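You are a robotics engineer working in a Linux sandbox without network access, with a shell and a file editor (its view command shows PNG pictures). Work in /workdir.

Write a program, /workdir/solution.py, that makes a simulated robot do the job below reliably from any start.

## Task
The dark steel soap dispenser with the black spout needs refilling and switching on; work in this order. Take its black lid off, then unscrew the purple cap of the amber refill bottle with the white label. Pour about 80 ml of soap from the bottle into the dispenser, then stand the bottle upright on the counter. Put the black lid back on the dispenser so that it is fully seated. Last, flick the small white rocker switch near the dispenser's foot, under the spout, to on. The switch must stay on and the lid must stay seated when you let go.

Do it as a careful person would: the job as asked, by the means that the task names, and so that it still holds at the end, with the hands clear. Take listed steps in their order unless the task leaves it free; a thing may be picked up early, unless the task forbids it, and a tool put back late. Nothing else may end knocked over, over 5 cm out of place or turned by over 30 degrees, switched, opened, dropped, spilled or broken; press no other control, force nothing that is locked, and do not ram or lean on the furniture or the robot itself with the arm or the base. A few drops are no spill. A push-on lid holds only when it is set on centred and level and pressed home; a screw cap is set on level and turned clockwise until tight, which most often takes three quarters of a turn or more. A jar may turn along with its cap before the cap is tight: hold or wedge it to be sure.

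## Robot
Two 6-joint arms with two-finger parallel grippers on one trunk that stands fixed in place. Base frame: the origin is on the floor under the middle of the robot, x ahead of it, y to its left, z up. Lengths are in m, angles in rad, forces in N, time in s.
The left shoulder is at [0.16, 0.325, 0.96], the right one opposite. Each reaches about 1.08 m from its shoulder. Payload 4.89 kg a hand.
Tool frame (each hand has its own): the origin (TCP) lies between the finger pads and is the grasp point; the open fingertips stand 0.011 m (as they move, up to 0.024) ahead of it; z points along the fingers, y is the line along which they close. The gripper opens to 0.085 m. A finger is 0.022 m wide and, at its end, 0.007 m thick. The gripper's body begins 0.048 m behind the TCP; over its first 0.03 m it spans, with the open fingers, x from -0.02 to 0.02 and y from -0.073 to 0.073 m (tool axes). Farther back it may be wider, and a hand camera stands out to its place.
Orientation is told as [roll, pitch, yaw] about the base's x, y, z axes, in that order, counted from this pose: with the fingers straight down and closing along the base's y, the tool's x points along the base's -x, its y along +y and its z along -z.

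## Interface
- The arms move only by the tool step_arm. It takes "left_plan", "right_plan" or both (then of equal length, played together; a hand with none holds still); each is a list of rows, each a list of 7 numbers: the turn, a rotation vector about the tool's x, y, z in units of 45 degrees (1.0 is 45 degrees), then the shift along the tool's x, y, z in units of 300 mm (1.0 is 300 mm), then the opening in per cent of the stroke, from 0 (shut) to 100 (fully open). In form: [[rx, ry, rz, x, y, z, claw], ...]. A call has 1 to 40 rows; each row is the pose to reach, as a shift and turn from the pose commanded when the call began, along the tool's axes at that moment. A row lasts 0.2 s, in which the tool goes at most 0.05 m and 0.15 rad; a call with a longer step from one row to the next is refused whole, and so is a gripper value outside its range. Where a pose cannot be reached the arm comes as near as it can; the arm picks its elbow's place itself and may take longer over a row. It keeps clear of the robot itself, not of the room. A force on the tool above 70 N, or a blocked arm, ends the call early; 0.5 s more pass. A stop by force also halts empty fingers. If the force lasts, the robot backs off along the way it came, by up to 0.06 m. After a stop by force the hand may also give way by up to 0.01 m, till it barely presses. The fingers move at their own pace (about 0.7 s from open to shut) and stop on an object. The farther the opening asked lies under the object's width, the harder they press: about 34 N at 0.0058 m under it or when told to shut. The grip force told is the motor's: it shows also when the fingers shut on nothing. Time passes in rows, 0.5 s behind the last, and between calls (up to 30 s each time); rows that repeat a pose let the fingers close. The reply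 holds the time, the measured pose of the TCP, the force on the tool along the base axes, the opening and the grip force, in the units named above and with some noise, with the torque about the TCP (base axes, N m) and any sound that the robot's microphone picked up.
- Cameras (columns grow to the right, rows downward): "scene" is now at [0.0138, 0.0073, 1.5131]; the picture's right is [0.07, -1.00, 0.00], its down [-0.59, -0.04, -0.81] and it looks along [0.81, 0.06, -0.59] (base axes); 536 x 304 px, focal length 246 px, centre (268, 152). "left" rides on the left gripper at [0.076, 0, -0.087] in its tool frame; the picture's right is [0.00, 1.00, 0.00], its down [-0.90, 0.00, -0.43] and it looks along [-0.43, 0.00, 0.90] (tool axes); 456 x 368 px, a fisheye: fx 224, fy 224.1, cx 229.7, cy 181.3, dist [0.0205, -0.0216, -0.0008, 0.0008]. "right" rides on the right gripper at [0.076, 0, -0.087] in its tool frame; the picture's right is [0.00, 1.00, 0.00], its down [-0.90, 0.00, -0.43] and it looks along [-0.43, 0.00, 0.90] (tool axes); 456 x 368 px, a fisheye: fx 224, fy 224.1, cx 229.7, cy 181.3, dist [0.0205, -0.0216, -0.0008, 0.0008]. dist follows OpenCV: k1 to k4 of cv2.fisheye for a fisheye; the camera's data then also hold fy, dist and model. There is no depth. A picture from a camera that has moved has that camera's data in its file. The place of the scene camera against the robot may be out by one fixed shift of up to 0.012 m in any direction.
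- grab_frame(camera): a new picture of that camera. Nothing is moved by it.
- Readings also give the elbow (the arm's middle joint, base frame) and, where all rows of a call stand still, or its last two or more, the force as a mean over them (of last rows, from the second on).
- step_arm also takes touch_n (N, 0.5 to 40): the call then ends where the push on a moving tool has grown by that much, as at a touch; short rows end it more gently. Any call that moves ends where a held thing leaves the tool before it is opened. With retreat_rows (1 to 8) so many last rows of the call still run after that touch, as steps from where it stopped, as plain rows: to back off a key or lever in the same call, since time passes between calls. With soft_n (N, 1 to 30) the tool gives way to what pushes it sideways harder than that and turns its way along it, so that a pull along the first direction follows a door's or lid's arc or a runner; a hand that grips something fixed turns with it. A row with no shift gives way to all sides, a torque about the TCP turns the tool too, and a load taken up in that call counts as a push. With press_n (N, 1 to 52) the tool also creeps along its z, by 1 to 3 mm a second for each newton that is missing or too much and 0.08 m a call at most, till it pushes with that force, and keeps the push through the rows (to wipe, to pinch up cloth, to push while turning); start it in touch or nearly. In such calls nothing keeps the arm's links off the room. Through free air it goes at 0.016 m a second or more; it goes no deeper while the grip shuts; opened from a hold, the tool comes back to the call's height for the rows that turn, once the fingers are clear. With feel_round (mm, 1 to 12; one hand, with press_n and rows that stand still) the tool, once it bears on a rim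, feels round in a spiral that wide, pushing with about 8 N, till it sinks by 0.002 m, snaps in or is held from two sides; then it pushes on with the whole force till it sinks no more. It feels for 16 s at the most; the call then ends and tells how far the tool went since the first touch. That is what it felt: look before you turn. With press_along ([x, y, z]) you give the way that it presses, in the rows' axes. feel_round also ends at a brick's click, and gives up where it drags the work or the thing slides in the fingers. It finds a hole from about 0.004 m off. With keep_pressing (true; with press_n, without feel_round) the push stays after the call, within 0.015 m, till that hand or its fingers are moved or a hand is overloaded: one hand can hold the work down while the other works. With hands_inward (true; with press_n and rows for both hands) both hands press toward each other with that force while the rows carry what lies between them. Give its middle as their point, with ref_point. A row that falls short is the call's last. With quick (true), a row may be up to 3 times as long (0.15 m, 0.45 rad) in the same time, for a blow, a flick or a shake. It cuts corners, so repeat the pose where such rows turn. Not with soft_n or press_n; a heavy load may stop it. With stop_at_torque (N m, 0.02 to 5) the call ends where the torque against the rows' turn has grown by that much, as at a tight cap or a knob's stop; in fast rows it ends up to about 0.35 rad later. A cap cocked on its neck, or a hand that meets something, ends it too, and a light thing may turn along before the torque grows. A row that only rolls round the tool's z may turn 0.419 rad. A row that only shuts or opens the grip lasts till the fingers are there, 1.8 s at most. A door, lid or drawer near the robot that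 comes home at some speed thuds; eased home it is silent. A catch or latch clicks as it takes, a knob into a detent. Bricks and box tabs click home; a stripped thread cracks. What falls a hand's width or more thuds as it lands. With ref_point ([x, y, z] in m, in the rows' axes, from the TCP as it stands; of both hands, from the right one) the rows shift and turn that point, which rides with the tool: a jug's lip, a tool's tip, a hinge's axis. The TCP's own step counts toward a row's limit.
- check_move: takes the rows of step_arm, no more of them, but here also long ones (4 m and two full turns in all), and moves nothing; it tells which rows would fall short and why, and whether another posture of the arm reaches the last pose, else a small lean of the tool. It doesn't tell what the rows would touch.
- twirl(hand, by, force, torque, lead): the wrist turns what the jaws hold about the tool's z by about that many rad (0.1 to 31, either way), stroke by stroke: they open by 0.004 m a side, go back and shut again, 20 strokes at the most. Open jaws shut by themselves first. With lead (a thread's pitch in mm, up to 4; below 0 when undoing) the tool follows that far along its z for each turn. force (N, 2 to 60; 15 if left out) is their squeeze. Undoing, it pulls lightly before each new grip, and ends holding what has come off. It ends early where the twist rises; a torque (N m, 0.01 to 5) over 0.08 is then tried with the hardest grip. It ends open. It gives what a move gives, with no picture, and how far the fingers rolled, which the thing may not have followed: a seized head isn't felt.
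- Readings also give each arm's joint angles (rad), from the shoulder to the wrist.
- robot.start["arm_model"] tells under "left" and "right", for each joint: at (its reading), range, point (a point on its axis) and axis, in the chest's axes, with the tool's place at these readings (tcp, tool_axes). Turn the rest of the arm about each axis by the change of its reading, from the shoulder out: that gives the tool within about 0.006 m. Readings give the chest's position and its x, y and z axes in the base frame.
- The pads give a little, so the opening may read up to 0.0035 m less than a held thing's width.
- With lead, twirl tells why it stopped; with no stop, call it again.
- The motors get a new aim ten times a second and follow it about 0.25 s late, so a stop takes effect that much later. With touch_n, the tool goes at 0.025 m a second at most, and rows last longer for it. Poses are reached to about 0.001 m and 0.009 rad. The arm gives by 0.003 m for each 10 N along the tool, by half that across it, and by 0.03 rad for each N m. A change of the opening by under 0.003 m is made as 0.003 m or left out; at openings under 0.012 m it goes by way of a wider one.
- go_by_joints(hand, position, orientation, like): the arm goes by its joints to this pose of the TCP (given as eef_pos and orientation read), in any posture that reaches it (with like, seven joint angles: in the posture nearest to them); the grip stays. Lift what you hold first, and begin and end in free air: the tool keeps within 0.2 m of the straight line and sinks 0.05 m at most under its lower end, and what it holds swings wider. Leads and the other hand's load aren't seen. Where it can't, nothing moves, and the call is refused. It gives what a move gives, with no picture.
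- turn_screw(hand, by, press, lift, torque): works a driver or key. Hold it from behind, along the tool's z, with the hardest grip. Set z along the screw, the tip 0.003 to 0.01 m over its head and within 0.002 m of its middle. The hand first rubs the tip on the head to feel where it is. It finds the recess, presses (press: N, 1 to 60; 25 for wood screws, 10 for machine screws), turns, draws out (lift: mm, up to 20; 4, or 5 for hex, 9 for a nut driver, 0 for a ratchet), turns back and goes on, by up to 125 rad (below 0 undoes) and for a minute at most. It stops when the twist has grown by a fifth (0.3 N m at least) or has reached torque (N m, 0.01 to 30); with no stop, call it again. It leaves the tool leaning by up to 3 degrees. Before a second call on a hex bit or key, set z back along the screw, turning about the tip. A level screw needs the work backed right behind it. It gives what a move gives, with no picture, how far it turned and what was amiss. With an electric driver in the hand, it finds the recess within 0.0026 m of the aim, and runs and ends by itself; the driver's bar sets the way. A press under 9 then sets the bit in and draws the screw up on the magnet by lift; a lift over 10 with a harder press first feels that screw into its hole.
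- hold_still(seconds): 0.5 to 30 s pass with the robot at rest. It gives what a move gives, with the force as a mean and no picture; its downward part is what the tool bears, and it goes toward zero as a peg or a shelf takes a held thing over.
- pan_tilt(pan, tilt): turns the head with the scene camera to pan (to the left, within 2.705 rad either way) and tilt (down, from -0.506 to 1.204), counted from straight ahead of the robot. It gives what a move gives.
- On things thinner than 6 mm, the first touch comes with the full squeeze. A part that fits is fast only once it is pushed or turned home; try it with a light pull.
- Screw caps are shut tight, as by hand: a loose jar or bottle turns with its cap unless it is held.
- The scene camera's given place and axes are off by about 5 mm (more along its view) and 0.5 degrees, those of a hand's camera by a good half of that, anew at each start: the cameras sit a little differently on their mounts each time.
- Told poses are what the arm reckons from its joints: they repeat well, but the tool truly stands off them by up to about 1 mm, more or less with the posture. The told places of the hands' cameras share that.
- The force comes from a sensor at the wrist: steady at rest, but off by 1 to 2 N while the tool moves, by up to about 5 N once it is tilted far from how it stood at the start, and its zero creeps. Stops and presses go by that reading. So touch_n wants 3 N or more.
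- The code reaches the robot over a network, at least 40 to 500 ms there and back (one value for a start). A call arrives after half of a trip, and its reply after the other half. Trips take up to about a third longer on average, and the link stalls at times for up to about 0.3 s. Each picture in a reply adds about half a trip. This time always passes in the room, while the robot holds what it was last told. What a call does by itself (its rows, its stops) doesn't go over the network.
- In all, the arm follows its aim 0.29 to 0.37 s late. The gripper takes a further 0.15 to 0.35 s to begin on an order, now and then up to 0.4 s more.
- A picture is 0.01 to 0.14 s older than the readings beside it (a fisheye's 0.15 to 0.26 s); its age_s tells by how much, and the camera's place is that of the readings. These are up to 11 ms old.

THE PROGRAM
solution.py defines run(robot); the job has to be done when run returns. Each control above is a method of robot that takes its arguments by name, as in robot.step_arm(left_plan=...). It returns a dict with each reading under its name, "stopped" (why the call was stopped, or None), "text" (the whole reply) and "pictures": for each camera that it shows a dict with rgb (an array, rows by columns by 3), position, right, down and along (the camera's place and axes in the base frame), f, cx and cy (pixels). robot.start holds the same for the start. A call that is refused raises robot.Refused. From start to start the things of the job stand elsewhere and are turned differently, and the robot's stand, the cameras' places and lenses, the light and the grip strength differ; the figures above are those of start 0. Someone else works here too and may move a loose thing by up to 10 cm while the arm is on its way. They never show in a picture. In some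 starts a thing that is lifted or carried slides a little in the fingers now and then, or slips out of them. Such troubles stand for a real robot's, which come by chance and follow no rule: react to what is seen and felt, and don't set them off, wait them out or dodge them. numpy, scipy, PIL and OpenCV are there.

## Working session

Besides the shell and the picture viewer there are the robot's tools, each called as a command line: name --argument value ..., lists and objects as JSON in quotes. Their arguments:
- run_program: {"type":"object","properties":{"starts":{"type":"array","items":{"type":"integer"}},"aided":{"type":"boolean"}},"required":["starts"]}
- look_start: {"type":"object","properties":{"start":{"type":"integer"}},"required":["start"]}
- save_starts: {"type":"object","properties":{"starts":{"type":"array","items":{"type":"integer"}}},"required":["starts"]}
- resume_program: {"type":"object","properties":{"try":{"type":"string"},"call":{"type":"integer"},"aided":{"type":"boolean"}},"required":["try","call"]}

Start 0 reads:
time: 0.0
left_eef_pos: [0.3897, 0.5727, 1.236]
left_orientation: [0.0, 0.0, 0.0]
left_wrist_force: [0.0, 0.0, 0.0]
left_torque: [0.0, 0.0, 0.0]
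left_gripper_width: 0.0851
left_gripper_force: 0.0
left_joint angles: [-0.813, -0.328, 0.0, 1.599, 1.271, 1.571, -0.812]
left_elbow: [-0.029, 0.3159, 1.362]
right_eef_pos: [0.3185, -0.2214, 1.3344]
right_orientation: [0.0, 0.0, 0.0]
right_wrist_force: [0.0, 0.0, 0.0]
right_torque: [0.0, 0.0, 0.0]
right_gripper_width: 0.0851
right_gripper_force: 0.0
right_joint angles: [0.232, -0.316, 0.0, 1.314, 0.998, 1.571, 0.232]
right_elbow: [-0.07, -0.4442, 1.364]
chest position: [-0.0, 0.0001, 0.9599]
chest axes: [[1.0, -0.0004, 0.0], [0.0004, 1.0, 0.0], [0.0, 0.0, 1.0]]
head pan, tilt: [0.073, 0.628]
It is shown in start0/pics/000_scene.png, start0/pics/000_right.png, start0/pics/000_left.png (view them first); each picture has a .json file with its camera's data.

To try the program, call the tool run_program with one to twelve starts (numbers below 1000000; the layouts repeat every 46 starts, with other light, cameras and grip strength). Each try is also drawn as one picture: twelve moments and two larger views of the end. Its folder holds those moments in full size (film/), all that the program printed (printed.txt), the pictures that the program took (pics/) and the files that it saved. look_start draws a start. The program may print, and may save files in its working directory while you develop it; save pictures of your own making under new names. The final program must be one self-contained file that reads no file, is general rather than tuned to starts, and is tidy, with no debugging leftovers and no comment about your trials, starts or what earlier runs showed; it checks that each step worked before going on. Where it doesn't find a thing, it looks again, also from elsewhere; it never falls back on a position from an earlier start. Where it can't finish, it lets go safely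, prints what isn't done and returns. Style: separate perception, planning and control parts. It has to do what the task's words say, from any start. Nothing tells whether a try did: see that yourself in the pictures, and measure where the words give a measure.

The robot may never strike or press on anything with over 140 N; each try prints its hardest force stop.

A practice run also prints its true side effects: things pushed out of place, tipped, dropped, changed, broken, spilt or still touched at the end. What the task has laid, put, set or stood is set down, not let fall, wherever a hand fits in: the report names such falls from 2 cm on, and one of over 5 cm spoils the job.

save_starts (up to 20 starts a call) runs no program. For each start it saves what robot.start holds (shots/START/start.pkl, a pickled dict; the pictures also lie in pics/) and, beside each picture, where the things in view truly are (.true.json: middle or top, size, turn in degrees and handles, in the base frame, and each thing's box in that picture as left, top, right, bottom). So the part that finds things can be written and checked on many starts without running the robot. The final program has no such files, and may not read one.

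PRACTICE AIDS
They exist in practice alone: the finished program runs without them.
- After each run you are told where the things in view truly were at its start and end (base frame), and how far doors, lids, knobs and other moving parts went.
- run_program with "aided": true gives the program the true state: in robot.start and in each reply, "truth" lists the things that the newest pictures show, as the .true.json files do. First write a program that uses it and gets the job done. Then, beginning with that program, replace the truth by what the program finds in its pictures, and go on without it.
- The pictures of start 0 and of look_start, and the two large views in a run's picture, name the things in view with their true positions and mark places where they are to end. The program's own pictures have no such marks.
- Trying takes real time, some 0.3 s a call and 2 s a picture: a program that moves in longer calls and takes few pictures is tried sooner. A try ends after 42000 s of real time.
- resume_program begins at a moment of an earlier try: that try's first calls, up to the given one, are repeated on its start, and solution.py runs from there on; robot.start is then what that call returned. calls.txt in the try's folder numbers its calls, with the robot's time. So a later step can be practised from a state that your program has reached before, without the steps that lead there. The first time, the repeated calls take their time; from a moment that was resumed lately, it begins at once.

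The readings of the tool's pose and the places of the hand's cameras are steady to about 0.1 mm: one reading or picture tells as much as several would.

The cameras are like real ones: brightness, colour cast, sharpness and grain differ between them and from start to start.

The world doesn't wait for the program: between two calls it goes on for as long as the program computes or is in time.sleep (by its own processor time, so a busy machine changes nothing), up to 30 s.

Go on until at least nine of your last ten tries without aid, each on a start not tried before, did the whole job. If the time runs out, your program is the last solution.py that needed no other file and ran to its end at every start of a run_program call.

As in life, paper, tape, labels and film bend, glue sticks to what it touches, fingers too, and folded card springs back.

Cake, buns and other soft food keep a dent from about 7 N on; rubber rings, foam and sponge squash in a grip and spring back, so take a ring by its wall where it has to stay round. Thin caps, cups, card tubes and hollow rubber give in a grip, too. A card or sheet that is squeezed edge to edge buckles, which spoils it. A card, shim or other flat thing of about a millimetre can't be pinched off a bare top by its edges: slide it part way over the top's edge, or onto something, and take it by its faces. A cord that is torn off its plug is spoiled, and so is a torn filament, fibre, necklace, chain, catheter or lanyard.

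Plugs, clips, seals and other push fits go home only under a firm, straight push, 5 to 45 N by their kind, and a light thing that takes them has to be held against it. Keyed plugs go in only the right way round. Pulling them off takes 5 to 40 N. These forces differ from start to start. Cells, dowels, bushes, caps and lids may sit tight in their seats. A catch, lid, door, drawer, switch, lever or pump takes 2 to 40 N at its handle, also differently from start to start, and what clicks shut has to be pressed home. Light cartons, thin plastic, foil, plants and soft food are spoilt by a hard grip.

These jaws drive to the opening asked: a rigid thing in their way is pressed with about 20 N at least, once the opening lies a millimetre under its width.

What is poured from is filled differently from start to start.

```bash
cd /workdir; ls -laR . | head -50; cat start0/pics/*.json; nproc; free -g; python3 -c "import cv2, numpy, scipy; print(cv2.__version__, numpy.__version__, scipy.__version__)"; python3 --version; pip list 2>/dev/null
```

```text
.:
total 16
drwxr-xr-x  4 agent agent 4096 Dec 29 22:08 .
drwxr-xr-x 22 root  root  4096 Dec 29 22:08 ..
drwxr-xr-x  2 agent agent 4096 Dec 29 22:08 pics
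drwxr-xr-x  3 agent agent 4096 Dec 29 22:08 start0

./pics:
total 8
drwxr-xr-x 2 agent agent 4096 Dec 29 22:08 .
drwxr-xr-x 4 agent agent 4096 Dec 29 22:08 ..

./start0:
total 12
drwxr-xr-x 3 agent agent 4096 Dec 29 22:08 .
drwxr-xr-x 4 agent agent 4096 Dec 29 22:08 ..
drwxr-xr-x 2 agent agent 4096 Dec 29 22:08 pics

./start0/pics:
total 780
drwxr-xr-x 2 agent agent   4096 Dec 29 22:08 .
drwxr-xr-x 3 agent agent   4096 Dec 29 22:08 ..
-rw-r--r-- 1 agent agent    272 Jan  1  1970 000_left.json
-rw-r--r-- 1 agent agent 253282 Jan  1  1970 000_left.png
-rw-r--r-- 1 agent agent    272 Jan  1  1970 000_right.json
-rw-r--r-- 1 agent agent 239933 Jan  1  1970 000_right.png
-rw-r--r-- 1 agent agent    197 Jan  1  1970 000_scene.json
-rw-r--r-- 1 agent agent 280069 Jan  1  1970 000_scene.png
{"position": [0.3132, 0.5725, 1.3228], "right": [0.0017, 1.0, 0.0009], "down": [0.9026, -0.0019, 0.4305], "along": [0.4305, 0.0001, -0.9026], "f": 224.0, "cx": 229.7, "cy": 181.3, "fy": 224.1, "dist": [0.0205, -0.0216, -0.0008, 0.0008], "model": "fisheye", "age_s": 0.205}{"position": [0.2429, -0.2214, 1.4211], "right": [0.002, 1.0, 0.0018], "down": [0.9026, -0.0026, 0.4303], "along": [0.4303, 0.0007, -0.9026], "f": 224.0, "cx": 229.7, "cy": 181.3, "fy": 224.1, "dist": [0.0205, -0.0216, -0.0008, 0.0008], "model": "fisheye", "age_s": 0.161}{"position": [0.0138, 0.0073, 1.5131], "right": [0.0727, -0.9974, 0.0], "down": [-0.5866, -0.0428, -0.8087], "along": [0.8066, 0.0588, -0.5882], "f": 245.5, "cx": 268.0, "cy": 152.0, "age_s": 0.09}2
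               total        used        free      shared  buff/cache   available
Mem:               3           0           3           0           0           3
Swap:              0           0           0
4.12.0 2.3.5 1.16.1
Python 3.13.15
```

View /workdir/start0/pics/000_scene.png

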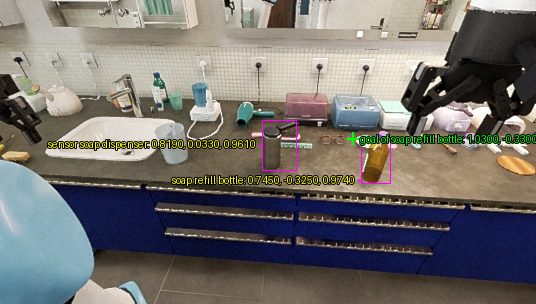

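View /workdir/start0/pics/000_right.png

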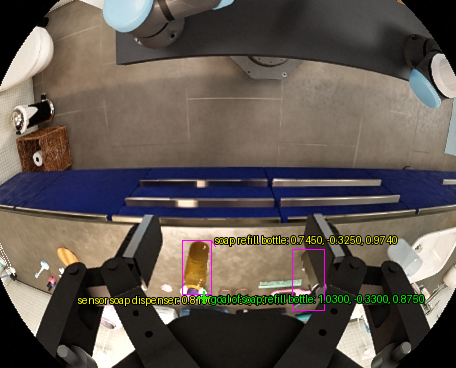

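View /workdir/start0/pics/000_left.png

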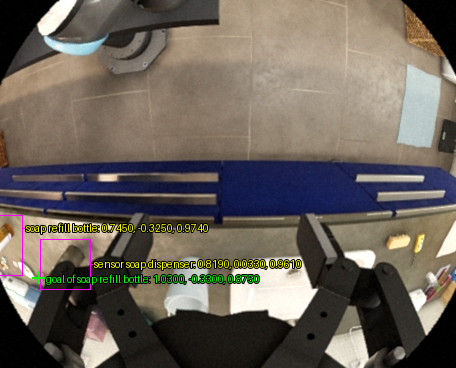

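save_starts --starts '[0,1,2,3,4,5,6,7,8,9,10,11,12,13,14,15,16,17,18,19]'

```text
shots/0: start.pkl, pics/000_scene.true.json, pics/000_right.true.json, pics/000_left.true.json
shots/1: start.pkl, pics/000_scene.true.json, pics/000_right.true.json, pics/000_left.true.json
shots/2: start.pkl, pics/000_scene.true.json, pics/000_right.true.json, pics/000_left.true.json
shots/3: start.pkl, pics/000_scene.true.json, pics/000_right.true.json, pics/000_left.true.json
shots/4: start.pkl, pics/000_scene.true.json, pics/000_right.true.json, pics/000_left.true.json
shots/5: start.pkl, pics/000_scene.true.json, pics/000_right.true.json, pics/000_left.true.json
shots/6: start.pkl, pics/000_scene.true.json, pics/000_right.true.json, pics/000_left.true.json
shots/7: start.pkl, pics/000_scene.true.json, pics/000_right.true.json, pics/000_left.true.json
shots/8: start.pkl, pics/000_scene.true.json, pics/000_right.true.json, pics/000_left.true.json
shots/9: start.pkl, pics/000_scene.true.json, pics/000_right.true.json, pics/000_left.true.json
shots/10: start.pkl, pics/000_scene.true.json, pics/000_right.true.json, pics/000_left.true.json
shots/11: start.pkl, pics/000_scene.true.json, pics/000_right.true.json, pics/000_left.true.json
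shots/12: start.pkl, pics/000_scene.true.json, pics/000_right.true.json, pics/000_left.true.json
shots/13: start.pkl, pics/000_scene.true.json, pics/000_right.true.json, pics/000_left.true.json
shots/14: start.pkl, pics/000_scene.true.json, pics/000_right.true.json, pics/000_left.true.json
shots/15: start.pkl, pics/000_scene.true.json, pics/000_right.true.json, pics/000_left.true.json
shots/16: start.pkl, pics/000_scene.true.json, pics/000_right.true.json, pics/000_left.true.json
shots/17: start.pkl, pics/000_scene.true.json, pics/000_right.true.json, pics/000_left.true.json
shots/18: start.pkl, pics/000_scene.true.json, pics/000_right.true.json, pics/000_left.true.json
shots/19: start.pkl, pics/000_scene.true.json, pics/000_right.true.json, pics/000_left.true.json
```

look_start --start 1

```text
time: 0.0
left_eef_pos: [0.3715, 0.1127, 1.2729]
left_orientation: [0.0, 0.0, 0.0]
left_wrist_force: [0.0, 0.0, 0.0]
left_torque: [0.0, 0.0, 0.0]
left_gripper_width: 0.0852
left_gripper_force: 0.0
left_joint angles: [0.468, -0.122, 0.0, 1.347, 1.223, 1.571, 0.468]
left_elbow: [0.0102, 0.4371, 1.3819]
right_eef_pos: [0.4298, -0.2007, 1.2362]
right_orientation: [0.0, 0.0, 0.0]
right_wrist_force: [0.0, 0.0, 0.0]
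right_torque: [0.0, 0.0, 0.0]
right_gripper_width: 0.0852
right_gripper_force: 0.0
right_joint angles: [0.218, -0.168, 0.0, 1.484, 1.316, 1.571, 0.218]
right_elbow: [-0.0111, -0.4291, 1.379]
chest position: [-0.0, -0.0001, 0.96]
chest axes: [[1.0, 0.0, 0.0], [0.0, 1.0, 0.0], [0.0, 0.0, 1.0]]
head pan, tilt: [0.241, 0.497]
pictures: runs/002_start1/pics/000_scene.png, runs/002_start1/pics/000_right.png, runs/002_start1/pics/000_left.png
```

```bash
cd /workdir; ls -R shots/0; cat shots/0/pics/000_scene.true.json; echo; python3 -c "
import pickle,pprint
d=pickle.load(open('shots/0/start.pkl','rb'))
for k,v in d.items():
    if k=='pictures':
        for c,p in v.items(): print(c,{a:(b if a!='rgb' else b.shape) for a,b in p.items()})
    else: print(k); pprint.pprint(v,width=200)
"
```

```text
shots/0:
pics
start.pkl

shots/0/pics:
000_left.json
000_left.png
000_left.true.json
000_right.json
000_right.png
000_right.true.json
000_scene.json
000_scene.png
000_scene.true.json
{"time_s": 0.0, "things": [{"name": "sensor soap dispenser", "centre": [0.819, 0.033, 0.961], "size": [0.072, 0.141, 0.172], "yaw": 40.0, "tilt": 0, "foot_top_z": [0.875, 1.047], "box": [262, 120, 296, 170]}, {"name": "soap refill bottle", "centre": [0.745, -0.325, 0.974], "size": [0.066, 0.066, 0.198], "yaw": 112.0, "tilt": 0, "foot_top_z": [0.875, 1.073], "box": [361, 137, 390, 183]}, {"name": "counter", "top": [1.03, -0.33, 0.875], "size": [0.7, 1.72], "yaw": 180.0}]}
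stopped
None
text
('time: 0.0\n'
 'left_eef_pos: [0.3897, 0.5727, 1.236]\n'
 'left_orientation: [0.0, 0.0, 0.0]\n'
 'left_wrist_force: [0.0, 0.0, 0.0]\n'
 'left_torque: [0.0, 0.0, 0.0]\n'
 'left_gripper_width: 0.0851\n'
 'left_gripper_force: 0.0\n'
 'left_joint angles: [-0.813, -0.328, 0.0, 1.599, 1.271, 1.571, -0.812]\n'
 'left_elbow: [-0.029, 0.3159, 1.362]\n'
 'right_eef_pos: [0.3185, -0.2214, 1.3344]\n'
 'right_orientation: [0.0, 0.0, 0.0]\n'
 'right_wrist_force: [0.0, 0.0, 0.0]\n'
 'right_torque: [0.0, 0.0, 0.0]\n'
 'right_gripper_width: 0.0851\n'
 'right_gripper_force: 0.0\n'
 'right_joint angles: [0.232, -0.316, 0.0, 1.314, 0.998, 1.571, 0.232]\n'
 'right_elbow: [-0.07, -0.4442, 1.364]\n'
 'chest position: [-0.0, 0.0001, 0.9599]\n'
 'chest axes: [[1.0, -0.0004, 0.0], [0.0004, 1.0, 0.0], [0.0, 0.0, 1.0]]\n'
 'head pan, tilt: [0.073, 0.628]')
time
0.0
left_eef_pos
[0.3897, 0.5727, 1.236]
left_orientation
[0.0, 0.0, 0.0]
left_wrist_force
[0.0, 0.0, 0.0]
left_torque
[0.0, 0.0, 0.0]
left_gripper_width
0.0851
left_gripper_force
0.0
left_joint angles
[-0.813, -0.328, 0.0, 1.599, 1.271, 1.571, -0.812]
left_elbow
[-0.029, 0.3159, 1.362]
right_eef_pos
[0.3185, -0.2214, 1.3344]
right_orientation
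[0.0, 0.0, 0.0]
right_wrist_force
[0.0, 0.0, 0.0]
right_torque
[0.0, 0.0, 0.0]
right_gripper_width
0.0851
right_gripper_force
0.0
right_joint angles
[0.232, -0.316, 0.0, 1.314, 0.998, 1.571, 0.232]
right_elbow
[-0.07, -0.4442, 1.364]
chest position
[-0.0, 0.0001, 0.9599]
chest axes
[[1.0, -0.0004, 0.0], [0.0004, 1.0, 0.0], [0.0, 0.0, 1.0]]
head pan, tilt
[0.073, 0.628]
scene {'position': array([0.0138, 0.0073, 1.5131]), 'right': array([ 0.0727, -0.9974,  0.    ]), 'down': array([-0.5866, -0.0428, -0.8087]), 'along': array([ 0.8066,  0.0588, -0.5882]), 'f': 245.5, 'cx': 268.0, 'cy': 152.0, 'age_s': 0.09, 'rgb': (304, 536, 3)}
right {'position': array([ 0.2429, -0.2214,  1.4211]), 'right': array([0.002 , 1.    , 0.0018]), 'down': array([ 0.9026, -0.0026,  0.4303]), 'along': array([ 4.303e-01,  7.000e-04, -9.026e-01]), 'f': 224.0, 'cx': 229.7, 'cy': 181.3, 'fy': 224.1, 'dist': array([ 0.0205, -0.0216, -0.0008,  0.0008]), 'model': 'fisheye', 'age_s': 0.161, 'rgb': (368, 456, 3)}
left {'position': array([0.3132, 0.5725, 1.3228]), 'right': array([1.7e-03, 1.0e+00, 9.0e-04]), 'down': array([ 0.9026, -0.0019,  0.4305]), 'along': array([ 4.305e-01,  1.000e-04, -9.026e-01]), 'f': 224.0, 'cx': 229.7, 'cy': 181.3, 'fy': 224.1, 'dist': array([ 0.0205, -0.0216, -0.0008,  0.0008]), 'model': 'fisheye', 'age_s': 0.205, 'rgb': (368, 456, 3)}
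arm_model
{'left': {'at': [-0.81245, -0.32812, 0.0, 1.59942, 1.27112, 1.57062, -0.81228],
          'axis': [[0.0, 0.0, -1.0], [-0.726, 0.6877, 0.0], [0.0, 0.0, 0.0], [-0.726, 0.6877, 0.0], [0.726, -0.6877, 0.0], [0.6877, 0.726, -0.0001], [0.0, 0.0002, 1.0]],
          'point': [[0.06, 0.42, 0.0], [0.1602, 0.3251, 0.0], [0.1602, 0.3251, 0.0], [-0.0291, 0.3157, 0.4023], [0.2285, 0.5877, 0.518], [0.3207, 0.5003, 0.518], [0.3894, 0.5729, 0.4179]],
          'range': [[-2.96706, 2.96706], [-1.65806, 1.95477], [0.0, 0.0], [0.03491, 2.86234], [-1.15192, 4.76475], [-2.96706, 2.96706], [-3.05433, 3.05433]],
          'slides': [False, False, False, False, False, False, False],
          'tcp': [0.3894, 0.5729, 0.2759],
          'tool_axes': [[-1.0, -0.0002, 0.0], [-0.0002, 1.0, -0.0002], [0.0, -0.0002, -1.0]]},
 'right': {'at': [0.23213, -0.3159, 0.0, 1.31388, 0.99798, 1.57045, 0.2323],
           'axis': [[0.0, 0.0, 1.0], [-0.23, 0.9732, 0.0], [0.0, 0.0, 0.0], [-0.23, 0.9732, 0.0], [0.23, -0.9732, 0.0], [-0.9732, -0.23, 0.0], [-0.0001, 0.0004, -1.0]],
           'point': [[0.06, -0.42, 0.0], [0.0283, -0.2857, 0.0], [0.0283, -0.2857, 0.0], [-0.0701, -0.4436, 0.404], [0.2505, -0.3678, 0.6165], [0.2212, -0.2442, 0.6165], [0.3185, -0.2212, 0.5165]],
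           'range': [[-2.96706, 2.96706], [-1.65806, 1.95477], [0.0, 0.0], [0.03491, 2.86234], [-1.15192, 4.76475], [-2.96706, 2.96706], [-3.05433, 3.05433]],
           'slides': [False, False, False, False, False, False, False],
           'tcp': [0.3185, -0.2211, 0.3744],
           'tool_axes': [[-1.0, 0.0001, 0.0001], [0.0001, 1.0, 0.0004], [-0.0001, 0.0004, -1.0]]}}
```

View /workdir/runs/002_start1/pics/000_scene.png

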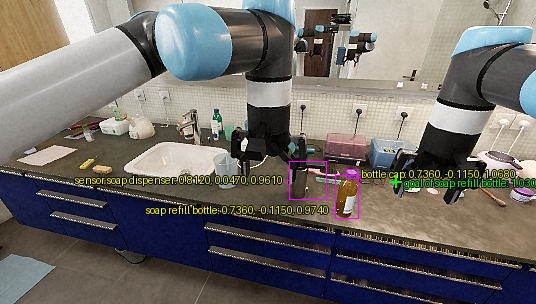

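save_starts --starts '[20,21,22,23,24,25,26,27,28,29,30,31,32,33,34,35]'

```text
shots/20: start.pkl, pics/000_scene.true.json, pics/000_right.true.json, pics/000_left.true.json
shots/21: start.pkl, pics/000_scene.true.json, pics/000_right.true.json, pics/000_left.true.json
shots/22: start.pkl, pics/000_scene.true.json, pics/000_right.true.json, pics/000_left.true.json
shots/23: start.pkl, pics/000_scene.true.json, pics/000_right.true.json, pics/000_left.true.json
shots/24: start.pkl, pics/000_scene.true.json, pics/000_right.true.json, pics/000_left.true.json
shots/25: start.pkl, pics/000_scene.true.json, pics/000_right.true.json, pics/000_left.true.json
shots/26: start.pkl, pics/000_scene.true.json, pics/000_right.true.json, pics/000_left.true.json
shots/27: start.pkl, pics/000_scene.true.json, pics/000_right.true.json, pics/000_left.true.json
shots/28: start.pkl, pics/000_scene.true.json, pics/000_right.true.json, pics/000_left.true.json
shots/29: start.pkl, pics/000_scene.true.json, pics/000_right.true.json, pics/000_left.true.json
shots/30: start.pkl, pics/000_scene.true.json, pics/000_right.true.json, pics/000_left.true.json
shots/31: start.pkl, pics/000_scene.true.json, pics/000_right.true.json, pics/000_left.true.json
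shots/32: start.pkl, pics/000_scene.true.json, pics/000_right.true.json, pics/000_left.true.json
shots/33: start.pkl, pics/000_scene.true.json, pics/000_right.true.json, pics/000_left.true.json
shots/34: start.pkl, pics/000_scene.true.json, pics/000_right.true.json, pics/000_left.true.json
shots/35: start.pkl, pics/000_scene.true.json, pics/000_right.true.json, pics/000_left.true.json
```

```bash
cd /workdir; python3 -c "
import pickle,json
for s in range(36):
    d=pickle.load(open(f'shots/{s}/start.pkl','rb'))
    T={}
    for c in ['scene','left','right']:
        for t in json.load(open(f'shots/{s}/pics/000_{c}.true.json'))['things']: T.setdefault(t['name'],t)
    print(s,'L',d['left_eef_pos'],'R',d['right_eef_pos'],d['head pan, tilt'], 'f',d['pictures']['scene']['f'],d['pictures']['left']['f'], d['chest position'])
    for n,t in T.items():
        print('    ',n,{k:v for k,v in t.items() if k not in('name','box','tilt')})
"
```

```text
0 L [0.3897, 0.5727, 1.236] R [0.3185, -0.2214, 1.3344] [0.073, 0.628] f 245.5 224.0 [-0.0, 0.0001, 0.9599]
     sensor soap dispenser {'centre': [0.819, 0.033, 0.961], 'size': [0.072, 0.141, 0.172], 'yaw': 40.0, 'foot_top_z': [0.875, 1.047]}
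     soap refill bottle {'centre': [0.745, -0.325, 0.974], 'size': [0.066, 0.066, 0.198], 'yaw': 112.0, 'foot_top_z': [0.875, 1.073]}
     counter {'top': [1.03, -0.33, 0.875], 'size': [0.7, 1.72], 'yaw': 180.0}
1 L [0.3715, 0.1127, 1.2729] R [0.4298, -0.2007, 1.2362] [0.241, 0.497] f 219.9 224.0 [-0.0, -0.0001, 0.96]
     sensor soap dispenser {'centre': [0.812, 0.047, 0.961], 'size': [0.072, 0.141, 0.172], 'yaw': 5.0, 'foot_top_z': [0.875, 1.047]}
     soap refill bottle {'centre': [0.736, -0.115, 0.974], 'size': [0.066, 0.066, 0.198], 'yaw': -24.0, 'foot_top_z': [0.875, 1.073]}
     counter {'top': [1.03, -0.38, 0.875], 'size': [0.7, 1.72], 'yaw': -180.0}
     bottle cap {'centre': [0.736, -0.115, 1.068], 'size': [0.034, 0.034, 0.016], 'yaw': -24.0, 'foot_top_z': [1.06, 1.076]}
2 L [0.3352, 0.1953, 1.3082] R [0.3575, -0.1507, 1.273] [0.141, 0.675] f 183.4 224.0 [-0.0001, -0.0, 0.9601]
     sensor soap dispenser {'centre': [0.71, 0.143, 0.961], 'size': [0.072, 0.141, 0.172], 'yaw': -73.0, 'foot_top_z': [0.875, 1.047]}
     soap refill bottle {'centre': [0.674, -0.039, 0.974], 'size': [0.066, 0.066, 0.198], 'yaw': 5.0, 'foot_top_z': [0.875, 1.073]}
     counter {'top': [0.98, -0.38, 0.875], 'size': [0.7, 1.72], 'yaw': -180.0}
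     bottle cap {'centre': [0.674, -0.039, 1.068], 'size': [0.034, 0.034, 0.016], 'yaw': 5.0, 'foot_top_z': [1.06, 1.076]}
3 L [0.4343, 0.1917, 1.2363] R [0.3603, -0.1452, 1.3091] [-0.096, 0.457] f 193.2 224.0 [0.0001, 0.0001, 0.9601]
     sensor soap dispenser {'centre': [0.786, 0.146, 0.961], 'size': [0.072, 0.141, 0.172], 'yaw': -47.0, 'foot_top_z': [0.875, 1.047]}
     soap refill bottle {'centre': [0.899, -0.265, 0.974], 'size': [0.066, 0.066, 0.198], 'yaw': 177.0, 'foot_top_z': [0.875, 1.073]}
     counter {'top': [1.08, -0.38, 0.875], 'size': [0.7, 1.72], 'yaw': 180.0}
     dispenser lid {'centre': [0.813, 0.172, 1.032], 'size': [0.07, 0.056, 0.014], 'yaw': -47.0, 'foot_top_z': [1.025, 1.039]}
4 L [0.373, 0.1064, 1.2717] R [0.3327, -0.1999, 1.35] [0.073, 0.679] f 220.8 224.0 [-0.0001, -0.0, 0.9598]
     sensor soap dispenser {'centre': [0.828, 0.075, 0.961], 'size': [0.072, 0.141, 0.172], 'yaw': -116.0, 'foot_top_z': [0.875, 1.047]}
     soap refill bottle {'centre': [0.74, -0.281, 0.974], 'size': [0.066, 0.066, 0.198], 'yaw': 176.0, 'foot_top_z': [0.875, 1.073]}
     counter {'top': [0.98, -0.38, 0.875], 'size': [0.7, 1.72], 'yaw': -180.0}
5 L [0.347, 0.1741, 1.3399] R [0.438, -0.1826, 1.2361] [0.351, 0.747] f 201.0 224.0 [0.0002, -0.0001, 0.96]
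     sensor soap dispenser {'centre': [0.843, 0.248, 0.961], 'size': [0.072, 0.141, 0.172], 'yaw': -32.0, 'foot_top_z': [0.875, 1.047]}
     soap refill bottle {'centre': [0.783, -0.023, 0.974], 'size': [0.066, 0.066, 0.198], 'yaw': -174.0, 'foot_top_z': [0.875, 1.073]}
     counter {'top': [1.03, -0.33, 0.875], 'size': [0.7, 1.72], 'yaw': 180.0}
     bottle cap {'centre': [0.783, -0.023, 1.068], 'size': [0.034, 0.034, 0.016], 'yaw': -174.0, 'foot_top_z': [1.06, 1.076]}
6 L [0.3637, 0.135, 1.2701] R [0.3477, -0.1719, 1.3014] [0.009, 0.552] f 203.4 224.0 [-0.0001, 0.0001, 0.9603]
     sensor soap dispenser {'centre': [0.854, 0.026, 0.961], 'size': [0.072, 0.141, 0.172], 'yaw': 32.0, 'foot_top_z': [0.875, 1.047]}
     soap refill bottle {'centre': [0.701, -0.107, 0.974], 'size': [0.066, 0.066, 0.198], 'yaw': -4.0, 'foot_top_z': [0.875, 1.073]}
     counter {'top': [1.03, -0.33, 0.875], 'size': [0.7, 1.72], 'yaw': -180.0}
     bottle cap {'centre': [0.701, -0.107, 1.068], 'size': [0.034, 0.034, 0.016], 'yaw': -4.0, 'foot_top_z': [1.06, 1.076]}
7 L [0.3691, 0.1193, 1.2793] R [0.3565, -0.1537, 1.272] [0.152, 0.74] f 235.6 224.0 [-0.0001, 0.0002, 0.96]
     sensor soap dispenser {'centre': [0.667, 0.189, 0.961], 'size': [0.072, 0.141, 0.172], 'yaw': -109.0, 'foot_top_z': [0.875, 1.047]}
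     soap refill bottle {'centre': [0.819, -0.258, 0.974], 'size': [0.066, 0.066, 0.198], 'yaw': -134.0, 'foot_top_z': [0.875, 1.073]}
     dispenser lid {'centre': [0.703, 0.176, 1.032], 'size': [0.07, 0.056, 0.014], 'yaw': -109.0, 'foot_top_z': [1.025, 1.039]}
8 L [0.3762, 0.0935, 1.2763] R [0.4051, -0.2477, 1.2641] [0.026, 0.517] f 239.5 224.0 [-0.0, -0.0, 0.9599]
     sensor soap dispenser {'centre': [0.722, 0.099, 0.961], 'size': [0.072, 0.141, 0.172], 'yaw': -59.0, 'foot_top_z': [0.875, 1.047]}
     soap refill bottle {'centre': [0.801, -0.17, 0.974], 'size': [0.066, 0.066, 0.198], 'yaw': 153.0, 'foot_top_z': [0.875, 1.073]}
     counter {'top': [1.03, -0.38, 0.875], 'size': [0.7, 1.72], 'yaw': 180.0}
     bottle cap {'centre': [0.801, -0.17, 1.068], 'size': [0.034, 0.034, 0.016], 'yaw': 153.0, 'foot_top_z': [1.06, 1.076]}
9 L [0.3519, 0.1625, 1.3173] R [0.4345, -0.1905, 1.2362] [0.234, 0.511] f 213.0 224.0 [-0.0001, 0.0001, 0.96]
     sensor soap dispenser {'centre': [0.814, 0.197, 0.961], 'size': [0.072, 0.141, 0.172], 'yaw': -179.0, 'foot_top_z': [0.875, 1.047]}
     soap refill bottle {'centre': [0.722, -0.293, 0.974], 'size': [0.066, 0.066, 0.198], 'yaw': -33.0, 'foot_top_z': [0.875, 1.073]}
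     counter {'top': [1.03, -0.33, 0.875], 'size': [0.7, 1.72], 'yaw': -180.0}
     bottle cap {'centre': [0.722, -0.293, 1.068], 'size': [0.034, 0.034, 0.016], 'yaw': -33.0, 'foot_top_z': [1.06, 1.076]}
10 L [0.4389, 0.1793, 1.2361] R [0.3546, -0.1576, 1.275] [0.215, 0.454] f 205.2 224.0 [-0.0002, -0.0001, 0.96]
     sensor soap dispenser {'centre': [0.882, 0.229, 0.961], 'size': [0.072, 0.141, 0.172], 'yaw': -16.0, 'foot_top_z': [0.875, 1.047]}
     soap refill bottle {'centre': [0.897, -0.245, 0.974], 'size': [0.066, 0.066, 0.198], 'yaw': 163.0, 'foot_top_z': [0.875, 1.073]}
     counter {'top': [1.08, -0.33, 0.875], 'size': [0.7, 1.72], 'yaw': -180.0}
11 L [0.4346, 0.1891, 1.2666] R [0.3549, -0.1572, 1.2791] [0.255, 0.668] f 230.1 224.0 [0.0001, -0.0001, 0.9603]
     sensor soap dispenser {'centre': [0.794, 0.13, 0.961], 'size': [0.072, 0.141, 0.172], 'yaw': -84.0, 'foot_top_z': [0.875, 1.047]}
     soap refill bottle {'centre': [0.845, -0.215, 0.974], 'size': [0.066, 0.066, 0.198], 'yaw': -154.0, 'foot_top_z': [0.875, 1.073]}
     counter {'top': [1.03, -0.33, 0.875], 'size': [0.7, 1.72], 'yaw': -180.0}
12 L [0.4495, 0.1518, 1.2359] R [0.4095, -0.2381, 1.2768] [-0.051, 0.702] f 185.4 224.0 [-0.0002, 0.0, 0.96]
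     sensor soap dispenser {'centre': [0.899, 0.144, 0.961], 'size': [0.072, 0.141, 0.172], 'yaw': 53.0, 'foot_top_z': [0.875, 1.047]}
     soap refill bottle {'centre': [0.76, -0.254, 0.974], 'size': [0.066, 0.066, 0.198], 'yaw': 169.0, 'foot_top_z': [0.875, 1.073]}
     counter {'top': [1.08, -0.33, 0.875], 'size': [0.7, 1.72], 'yaw': 180.0}
     bottle cap {'centre': [0.76, -0.254, 1.068], 'size': [0.034, 0.034, 0.016], 'yaw': 169.0, 'foot_top_z': [1.06, 1.076]}
13 L [0.4812, 0.2875, 1.2359] R [0.36, -0.1435, 1.3198] [0.073, 0.456] f 228.8 224.0 [0.0002, -0.0001, 0.9599]
     sensor soap dispenser {'centre': [0.764, 0.203, 0.961], 'size': [0.072, 0.141, 0.172], 'yaw': 136.0, 'foot_top_z': [0.875, 1.047]}
     soap refill bottle {'centre': [0.815, 0.001, 0.974], 'size': [0.066, 0.066, 0.198], 'yaw': -30.0, 'foot_top_z': [0.875, 1.073]}
     counter {'top': [1.03, -0.33, 0.875], 'size': [0.7, 1.72], 'yaw': -180.0}
     dispenser lid {'centre': [0.738, 0.176, 1.032], 'size': [0.07, 0.056, 0.014], 'yaw': 136.0, 'foot_top_z': [1.025, 1.039]}
14 L [0.3607, 0.1427, 1.2742] R [0.3422, -0.182, 1.2962] [0.07, 0.66] f 218.7 224.0 [0.0001, -0.0001, 0.9599]
     sensor soap dispenser {'centre': [0.81, 0.156, 0.961], 'size': [0.072, 0.141, 0.172], 'yaw': -10.0, 'foot_top_z': [0.875, 1.047]}
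     soap refill bottle {'centre': [0.731, -0.314, 0.974], 'size': [0.066, 0.066, 0.198], 'yaw': 160.0, 'foot_top_z': [0.875, 1.073]}
     counter {'top': [1.03, -0.33, 0.875], 'size': [0.7, 1.72], 'yaw': -180.0}
15 L [0.3798, 0.5913, 1.2361] R [0.3993, -0.2543, 1.3033] [0.005, 0.44] f 235.9 224.0 [-0.0, -0.0001, 0.9601]
     sensor soap dispenser {'centre': [0.832, 0.134, 0.961], 'size': [0.072, 0.141, 0.172], 'yaw': -170.0, 'foot_top_z': [0.875, 1.047]}
     soap refill bottle {'centre': [0.719, -0.389, 0.974], 'size': [0.066, 0.066, 0.198], 'yaw': -133.0, 'foot_top_z': [0.875, 1.073]}
     counter {'top': [1.03, -0.38, 0.875], 'size': [0.7, 1.72], 'yaw': 180.0}
     bottle cap {'centre': [0.719, -0.389, 1.068], 'size': [0.034, 0.034, 0.016], 'yaw': -133.0, 'foot_top_z': [1.06, 1.076]}
16 L [0.3675, 0.1237, 1.2637] R [0.3587, -0.1486, 1.2669] [0.312, 0.567] f 206.2 224.0 [-0.0001, -0.0001, 0.9601]
     sensor soap dispenser {'centre': [0.708, 0.156, 0.961], 'size': [0.072, 0.141, 0.172], 'yaw': -162.0, 'foot_top_z': [0.875, 1.047]}
     soap refill bottle {'centre': [0.725, -0.108, 0.974], 'size': [0.066, 0.066, 0.198], 'yaw': -115.0, 'foot_top_z': [0.875, 1.073]}
     counter {'top': [0.98, -0.38, 0.875], 'size': [0.7, 1.72], 'yaw': -180.0}
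     bottle cap {'centre': [0.725, -0.108, 1.068], 'size': [0.034, 0.034, 0.016], 'yaw': -115.0, 'foot_top_z': [1.06, 1.076]}
     dispenser lid {'centre': [0.72, 0.12, 1.032], 'size': [0.07, 0.056, 0.014], 'yaw': -162.0, 'foot_top_z': [1.025, 1.039]}
17 L [0.3603, 0.1444, 1.2909] R [0.4924, -0.2678, 1.236] [0.047, 0.644] f 186.6 224.0 [0.0, 0.0002, 0.9602]
     sensor soap dispenser {'centre': [0.75, 0.16, 0.961], 'size': [0.072, 0.141, 0.172], 'yaw': -80.0, 'foot_top_z': [0.875, 1.047]}
     soap refill bottle {'centre': [0.793, -0.378, 0.974], 'size': [0.066, 0.066, 0.198], 'yaw': 159.0, 'foot_top_z': [0.875, 1.073]}
     counter {'top': [1.03, -0.38, 0.875], 'size': [0.7, 1.72], 'yaw': 180.0}
     bottle cap {'centre': [0.793, -0.378, 1.068], 'size': [0.034, 0.034, 0.016], 'yaw': 159.0, 'foot_top_z': [1.06, 1.076]}
18 L [0.4512, 0.1474, 1.2359] R [0.3439, -0.1802, 1.3202] [-0.044, 0.428] f 184.8 224.0 [0.0, -0.0002, 0.9602]
     sensor soap dispenser {'centre': [0.77, 0.215, 0.961], 'size': [0.072, 0.141, 0.172], 'yaw': 135.0, 'foot_top_z': [0.875, 1.047]}
     soap refill bottle {'centre': [0.831, -0.355, 0.974], 'size': [0.066, 0.066, 0.198], 'yaw': 179.0, 'foot_top_z': [0.875, 1.073]}
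     counter {'top': [1.03, -0.33, 0.875], 'size': [0.7, 1.72], 'yaw': -180.0}
     dispenser lid {'centre': [0.744, 0.189, 1.032], 'size': [0.07, 0.056, 0.014], 'yaw': 135.0, 'foot_top_z': [1.025, 1.039]}
19 L [0.3593, 0.1456, 1.2676] R [0.3646, -0.1335, 1.2676] [0.255, 0.452] f 221.1 224.0 [-0.0001, -0.0002, 0.9602]
     sensor soap dispenser {'centre': [0.782, 0.145, 0.961], 'size': [0.072, 0.141, 0.172], 'yaw': 71.0, 'foot_top_z': [0.875, 1.047]}
     soap refill bottle {'centre': [0.772, -0.054, 0.974], 'size': [0.066, 0.066, 0.198], 'yaw': -69.0, 'foot_top_z': [0.875, 1.073]}
     counter {'top': [0.98, -0.38, 0.875], 'size': [0.7, 1.72], 'yaw': -180.0}
20 L [0.3568, 0.152, 1.3087] R [0.3601, -0.145, 1.3157] [0.274, 0.616] f 231.2 224.0 [-0.0001, 0.0001, 0.9601]
     sensor soap dispenser {'centre': [0.76, 0.101, 0.961], 'size': [0.072, 0.141, 0.172], 'yaw': 49.0, 'foot_top_z': [0.875, 1.047]}
     soap refill bottle {'centre': [0.736, -0.174, 0.974], 'size': [0.066, 0.066, 0.198], 'yaw': -108.0, 'foot_top_z': [0.875, 1.073]}
     counter {'top': [0.98, -0.33, 0.875], 'size': [0.7, 1.72], 'yaw': -180.0}
     bottle cap {'centre': [0.736, -0.174, 1.068], 'size': [0.034, 0.034, 0.016], 'yaw': -108.0, 'foot_top_z': [1.06, 1.076]}
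21 L [0.3681, 0.1238, 1.314] R [0.4338, -0.1931, 1.2361] [0.222, 0.623] f 196.0 224.0 [-0.0, 0.0002, 0.9599]
     sensor soap dispenser {'centre': [0.833, -0.003, 0.961], 'size': [0.072, 0.141, 0.172], 'yaw': 20.0, 'foot_top_z': [0.875, 1.047]}
     soap refill bottle {'centre': [0.711, -0.088, 0.974], 'size': [0.066, 0.066, 0.198], 'yaw': 23.0, 'foot_top_z': [0.875, 1.073]}
     counter {'top': [1.03, -0.33, 0.875], 'size': [0.7, 1.72], 'yaw': -180.0}
     bottle cap {'centre': [0.711, -0.088, 1.068], 'size': [0.034, 0.034, 0.016], 'yaw': 23.0, 'foot_top_z': [1.06, 1.076]}
22 L [0.4518, 0.1424, 1.2359] R [0.4392, -0.1778, 1.2363] [0.244, 0.73] f 220.4 224.0 [-0.0002, 0.0, 0.9601]
     sensor soap dispenser {'centre': [0.802, 0.154, 0.961], 'size': [0.072, 0.141, 0.172], 'yaw': 28.0, 'foot_top_z': [0.875, 1.047]}
     soap refill bottle {'centre': [0.791, -0.137, 0.974], 'size': [0.066, 0.066, 0.198], 'yaw': 66.0, 'foot_top_z': [0.875, 1.073]}
     counter {'top': [1.03, -0.33, 0.875], 'size': [0.7, 1.72], 'yaw': 180.0}
     bottle cap {'centre': [0.791, -0.137, 1.068], 'size': [0.034, 0.034, 0.016], 'yaw': 66.0, 'foot_top_z': [1.06, 1.076]}
     dispenser lid {'centre': [0.785, 0.187, 1.032], 'size': [0.07, 0.056, 0.014], 'yaw': 28.0, 'foot_top_z': [1.025, 1.039]}
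23 L [0.4399, 0.1782, 1.2599] R [0.4455, -0.1627, 1.2361] [0.077, 0.443] f 182.2 224.0 [0.0002, -0.0002, 0.9599]
     sensor soap dispenser {'centre': [0.866, 0.141, 0.961], 'size': [0.072, 0.141, 0.172], 'yaw': 45.0, 'foot_top_z': [0.875, 1.047]}
     soap refill bottle {'centre': [0.722, -0.021, 0.974], 'size': [0.066, 0.066, 0.198], 'yaw': -13.0, 'foot_top_z': [0.875, 1.073]}
     counter {'top': [1.03, -0.38, 0.875], 'size': [0.7, 1.72], 'yaw': 180.0}
     bottle cap {'centre': [0.722, -0.021, 1.068], 'size': [0.034, 0.034, 0.016], 'yaw': -13.0, 'foot_top_z': [1.06, 1.076]}
24 L [0.3629, 0.6144, 1.2359] R [0.3621, -0.14, 1.2711] [-0.059, 0.618] f 231.8 224.0 [0.0003, 0.0001, 0.9602]
     sensor soap dispenser {'centre': [0.846, 0.196, 0.961], 'size': [0.072, 0.141, 0.172], 'yaw': -34.0, 'foot_top_z': [0.875, 1.047]}
     soap refill bottle {'centre': [0.838, -0.293, 0.974], 'size': [0.066, 0.066, 0.198], 'yaw': -23.0, 'foot_top_z': [0.875, 1.073]}
     counter {'top': [1.03, -0.33, 0.875], 'size': [0.7, 1.72], 'yaw': 180.0}
25 L [0.3748, 0.6235, 1.2359] R [0.358, -0.1498, 1.3128] [-0.028, 0.654] f 215.6 224.0 [0.0001, -0.0001, 0.96]
     sensor soap dispenser {'centre': [0.962, 0.262, 0.961], 'size': [0.072, 0.141, 0.172], 'yaw': 40.0, 'foot_top_z': [0.875, 1.047]}
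     soap refill bottle {'centre': [0.928, -0.247, 0.974], 'size': [0.066, 0.066, 0.198], 'yaw': 153.0, 'foot_top_z': [0.875, 1.073]}
     counter {'top': [1.08, -0.33, 0.875], 'size': [0.7, 1.72], 'yaw': -180.0}
26 L [0.3658, 0.129, 1.2995] R [0.3525, -0.1625, 1.3194] [0.106, 0.7] f 250.3 224.0 [0.0001, 0.0001, 0.96]
     sensor soap dispenser {'centre': [0.834, 0.085, 0.961], 'size': [0.072, 0.141, 0.172], 'yaw': 156.0, 'foot_top_z': [0.875, 1.047]}
     soap refill bottle {'centre': [0.894, -0.357, 0.974], 'size': [0.066, 0.066, 0.198], 'yaw': 76.0, 'foot_top_z': [0.875, 1.073]}
     counter {'top': [1.08, -0.38, 0.875], 'size': [0.7, 1.72], 'yaw': -180.0}
27 L [0.4371, 0.1843, 1.2369] R [0.4388, -0.1798, 1.2362] [0.082, 0.754] f 204.3 224.0 [-0.0, -0.0001, 0.96]
     sensor soap dispenser {'centre': [0.722, 0.146, 0.961], 'size': [0.072, 0.141, 0.172], 'yaw': 92.0, 'foot_top_z': [0.875, 1.047]}
     soap refill bottle {'centre': [0.66, -0.249, 0.974], 'size': [0.066, 0.066, 0.198], 'yaw': 112.0, 'foot_top_z': [0.875, 1.073]}
     counter {'top': [0.98, -0.33, 0.875], 'size': [0.7, 1.72], 'yaw': -180.0}
     bottle cap {'centre': [0.66, -0.249, 1.068], 'size': [0.034, 0.034, 0.016], 'yaw': 112.0, 'foot_top_z': [1.06, 1.076]}
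     dispenser lid {'centre': [0.685, 0.145, 1.032], 'size': [0.07, 0.056, 0.014], 'yaw': 92.0, 'foot_top_z': [1.025, 1.039]}
28 L [0.37, 0.117, 1.291] R [0.4887, -0.2747, 1.2361] [0.145, 0.609] f 202.8 224.0 [-0.0, 0.0001, 0.9599]
     sensor soap dispenser {'centre': [0.763, 0.111, 0.961], 'size': [0.072, 0.141, 0.172], 'yaw': -121.0, 'foot_top_z': [0.875, 1.047]}
     soap refill bottle {'centre': [0.752, -0.231, 0.974], 'size': [0.066, 0.066, 0.198], 'yaw': 143.0, 'foot_top_z': [0.875, 1.073]}
     counter {'top': [1.03, -0.33, 0.875], 'size': [0.7, 1.72], 'yaw': 180.0}
     bottle cap {'centre': [0.752, -0.231, 1.068], 'size': [0.034, 0.034, 0.016], 'yaw': 143.0, 'foot_top_z': [1.06, 1.076]}
29 L [0.3765, 0.0959, 1.2957] R [0.3486, -0.1708, 1.3038] [0.358, 0.487] f 197.5 224.0 [-0.0, -0.0, 0.96]
     sensor soap dispenser {'centre': [0.791, 0.109, 0.961], 'size': [0.072, 0.141, 0.172], 'yaw': 37.0, 'foot_top_z': [0.875, 1.047]}
     soap refill bottle {'centre': [0.746, -0.193, 0.974], 'size': [0.066, 0.066, 0.198], 'yaw': -141.0, 'foot_top_z': [0.875, 1.073]}
     counter {'top': [1.03, -0.33, 0.875], 'size': [0.7, 1.72], 'yaw': -180.0}
30 L [0.345, 0.177, 1.306] R [0.4294, -0.2012, 1.2662] [-0.115, 0.67] f 196.6 224.0 [-0.0001, -0.0001, 0.9599]
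     sensor soap dispenser {'centre': [0.824, 0.122, 0.961], 'size': [0.072, 0.141, 0.172], 'yaw': -159.0, 'foot_top_z': [0.875, 1.047]}
     soap refill bottle {'centre': [0.809, -0.06, 0.974], 'size': [0.066, 0.066, 0.198], 'yaw': 160.0, 'foot_top_z': [0.875, 1.073]}
     counter {'top': [1.03, -0.38, 0.875], 'size': [0.7, 1.72], 'yaw': 180.0}
     bottle cap {'centre': [0.809, -0.06, 1.068], 'size': [0.034, 0.034, 0.016], 'yaw': 160.0, 'foot_top_z': [1.06, 1.076]}
31 L [0.3696, 0.1205, 1.3144] R [0.4005, -0.2531, 1.2808] [0.213, 0.433] f 240.9 224.0 [0.0, 0.0001, 0.96]
     sensor soap dispenser {'centre': [0.857, 0.132, 0.961], 'size': [0.072, 0.141, 0.172], 'yaw': -153.0, 'foot_top_z': [0.875, 1.047]}
     soap refill bottle {'centre': [0.774, -0.301, 0.974], 'size': [0.066, 0.066, 0.198], 'yaw': 172.0, 'foot_top_z': [0.875, 1.073]}
     counter {'top': [1.08, -0.33, 0.875], 'size': [0.7, 1.72], 'yaw': 180.0}
     bottle cap {'centre': [0.774, -0.301, 1.068], 'size': [0.034, 0.034, 0.016], 'yaw': 172.0, 'foot_top_z': [1.06, 1.076]}
32 L [0.3659, 0.1285, 1.3217] R [0.431, -0.1971, 1.2359] [-0.133, 0.618] f 190.1 224.0 [0.0, -0.0001, 0.9601]
     sensor soap dispenser {'centre': [0.737, 0.165, 0.961], 'size': [0.072, 0.141, 0.172], 'yaw': -62.0, 'foot_top_z': [0.875, 1.047]}
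     soap refill bottle {'centre': [0.651, -0.078, 0.974], 'size': [0.066, 0.066, 0.198], 'yaw': 15.0, 'foot_top_z': [0.875, 1.073]}
     counter {'top': [0.98, -0.38, 0.875], 'size': [0.7, 1.72], 'yaw': -180.0}
     bottle cap {'centre': [0.651, -0.078, 1.068], 'size': [0.034, 0.034, 0.016], 'yaw': 15.0, 'foot_top_z': [1.06, 1.076]}
33 L [0.4344, 0.1918, 1.2363] R [0.3616, -0.1417, 1.3018] [0.194, 0.534] f 186.2 224.0 [-0.0001, 0.0001, 0.96]
     sensor soap dispenser {'centre': [0.806, 0.183, 0.961], 'size': [0.072, 0.141, 0.172], 'yaw': -111.0, 'foot_top_z': [0.875, 1.047]}
     soap refill bottle {'centre': [0.865, -0.225, 0.974], 'size': [0.066, 0.066, 0.198], 'yaw': -68.0, 'foot_top_z': [0.875, 1.073]}
     counter {'top': [1.03, -0.38, 0.875], 'size': [0.7, 1.72], 'yaw': 180.0}
34 L [0.505, 0.2436, 1.236] R [0.4372, -0.1839, 1.2367] [0.34, 0.552] f 213.6 224.0 [-0.0001, 0.0001, 0.96]
     sensor soap dispenser {'centre': [0.737, 0.155, 0.961], 'size': [0.072, 0.141, 0.172], 'yaw': -128.0, 'foot_top_z': [0.875, 1.047]}
     soap refill bottle {'centre': [0.688, 0.002, 0.974], 'size': [0.066, 0.066, 0.198], 'yaw': 179.0, 'foot_top_z': [0.875, 1.073]}
     counter {'top': [1.03, -0.33, 0.875], 'size': [0.7, 1.72], 'yaw': -180.0}
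     bottle cap {'centre': [0.688, 0.002, 1.068], 'size': [0.034, 0.034, 0.016], 'yaw': 178.0, 'foot_top_z': [1.06, 1.076]}
     dispenser lid {'centre': [0.766, 0.132, 1.032], 'size': [0.07, 0.056, 0.014], 'yaw': -128.0, 'foot_top_z': [1.025, 1.039]}
35 L [0.3443, 0.1803, 1.2874] R [0.4484, -0.1554, 1.2367] [0.024, 0.693] f 211.5 224.0 [-0.0001, -0.0001, 0.96]
     sensor soap dispenser {'centre': [0.735, 0.156, 0.961], 'size': [0.072, 0.141, 0.172], 'yaw': -154.0, 'foot_top_z': [0.875, 1.047]}
     soap refill bottle {'centre': [0.766, -0.067, 0.974], 'size': [0.066, 0.066, 0.198], 'yaw': 179.0, 'foot_top_z': [0.875, 1.073]}
     counter {'top': [0.98, -0.38, 0.875], 'size': [0.7, 1.72], 'yaw': 180.0}
     bottle cap {'centre': [0.766, -0.067, 1.068], 'size': [0.034, 0.034, 0.016], 'yaw': 179.0, 'foot_top_z': [1.06, 1.076]}
```

```bash
cd /workdir; mkdir -p v; python3 -c "
import pickle,cv2,numpy as np
for k in range(3):
  ims=[]
  for s in range(12*k,12*k+12):
    d=pickle.load(open(f'shots/{s}/start.pkl','rb'))
    im=d['pictures']['scene']['rgb'][:,:,::-1].copy()
    cv2.putText(im,str(s),(5,20),0,0.7,(0,0,255),2)
    ims.append(im)
  cv2.imwrite(f'v/m{k}.png',np.vstack([np.hstack(ims[i:i+3]) for i in range(0,12,3)]))
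"
```

```text
(no output)
```

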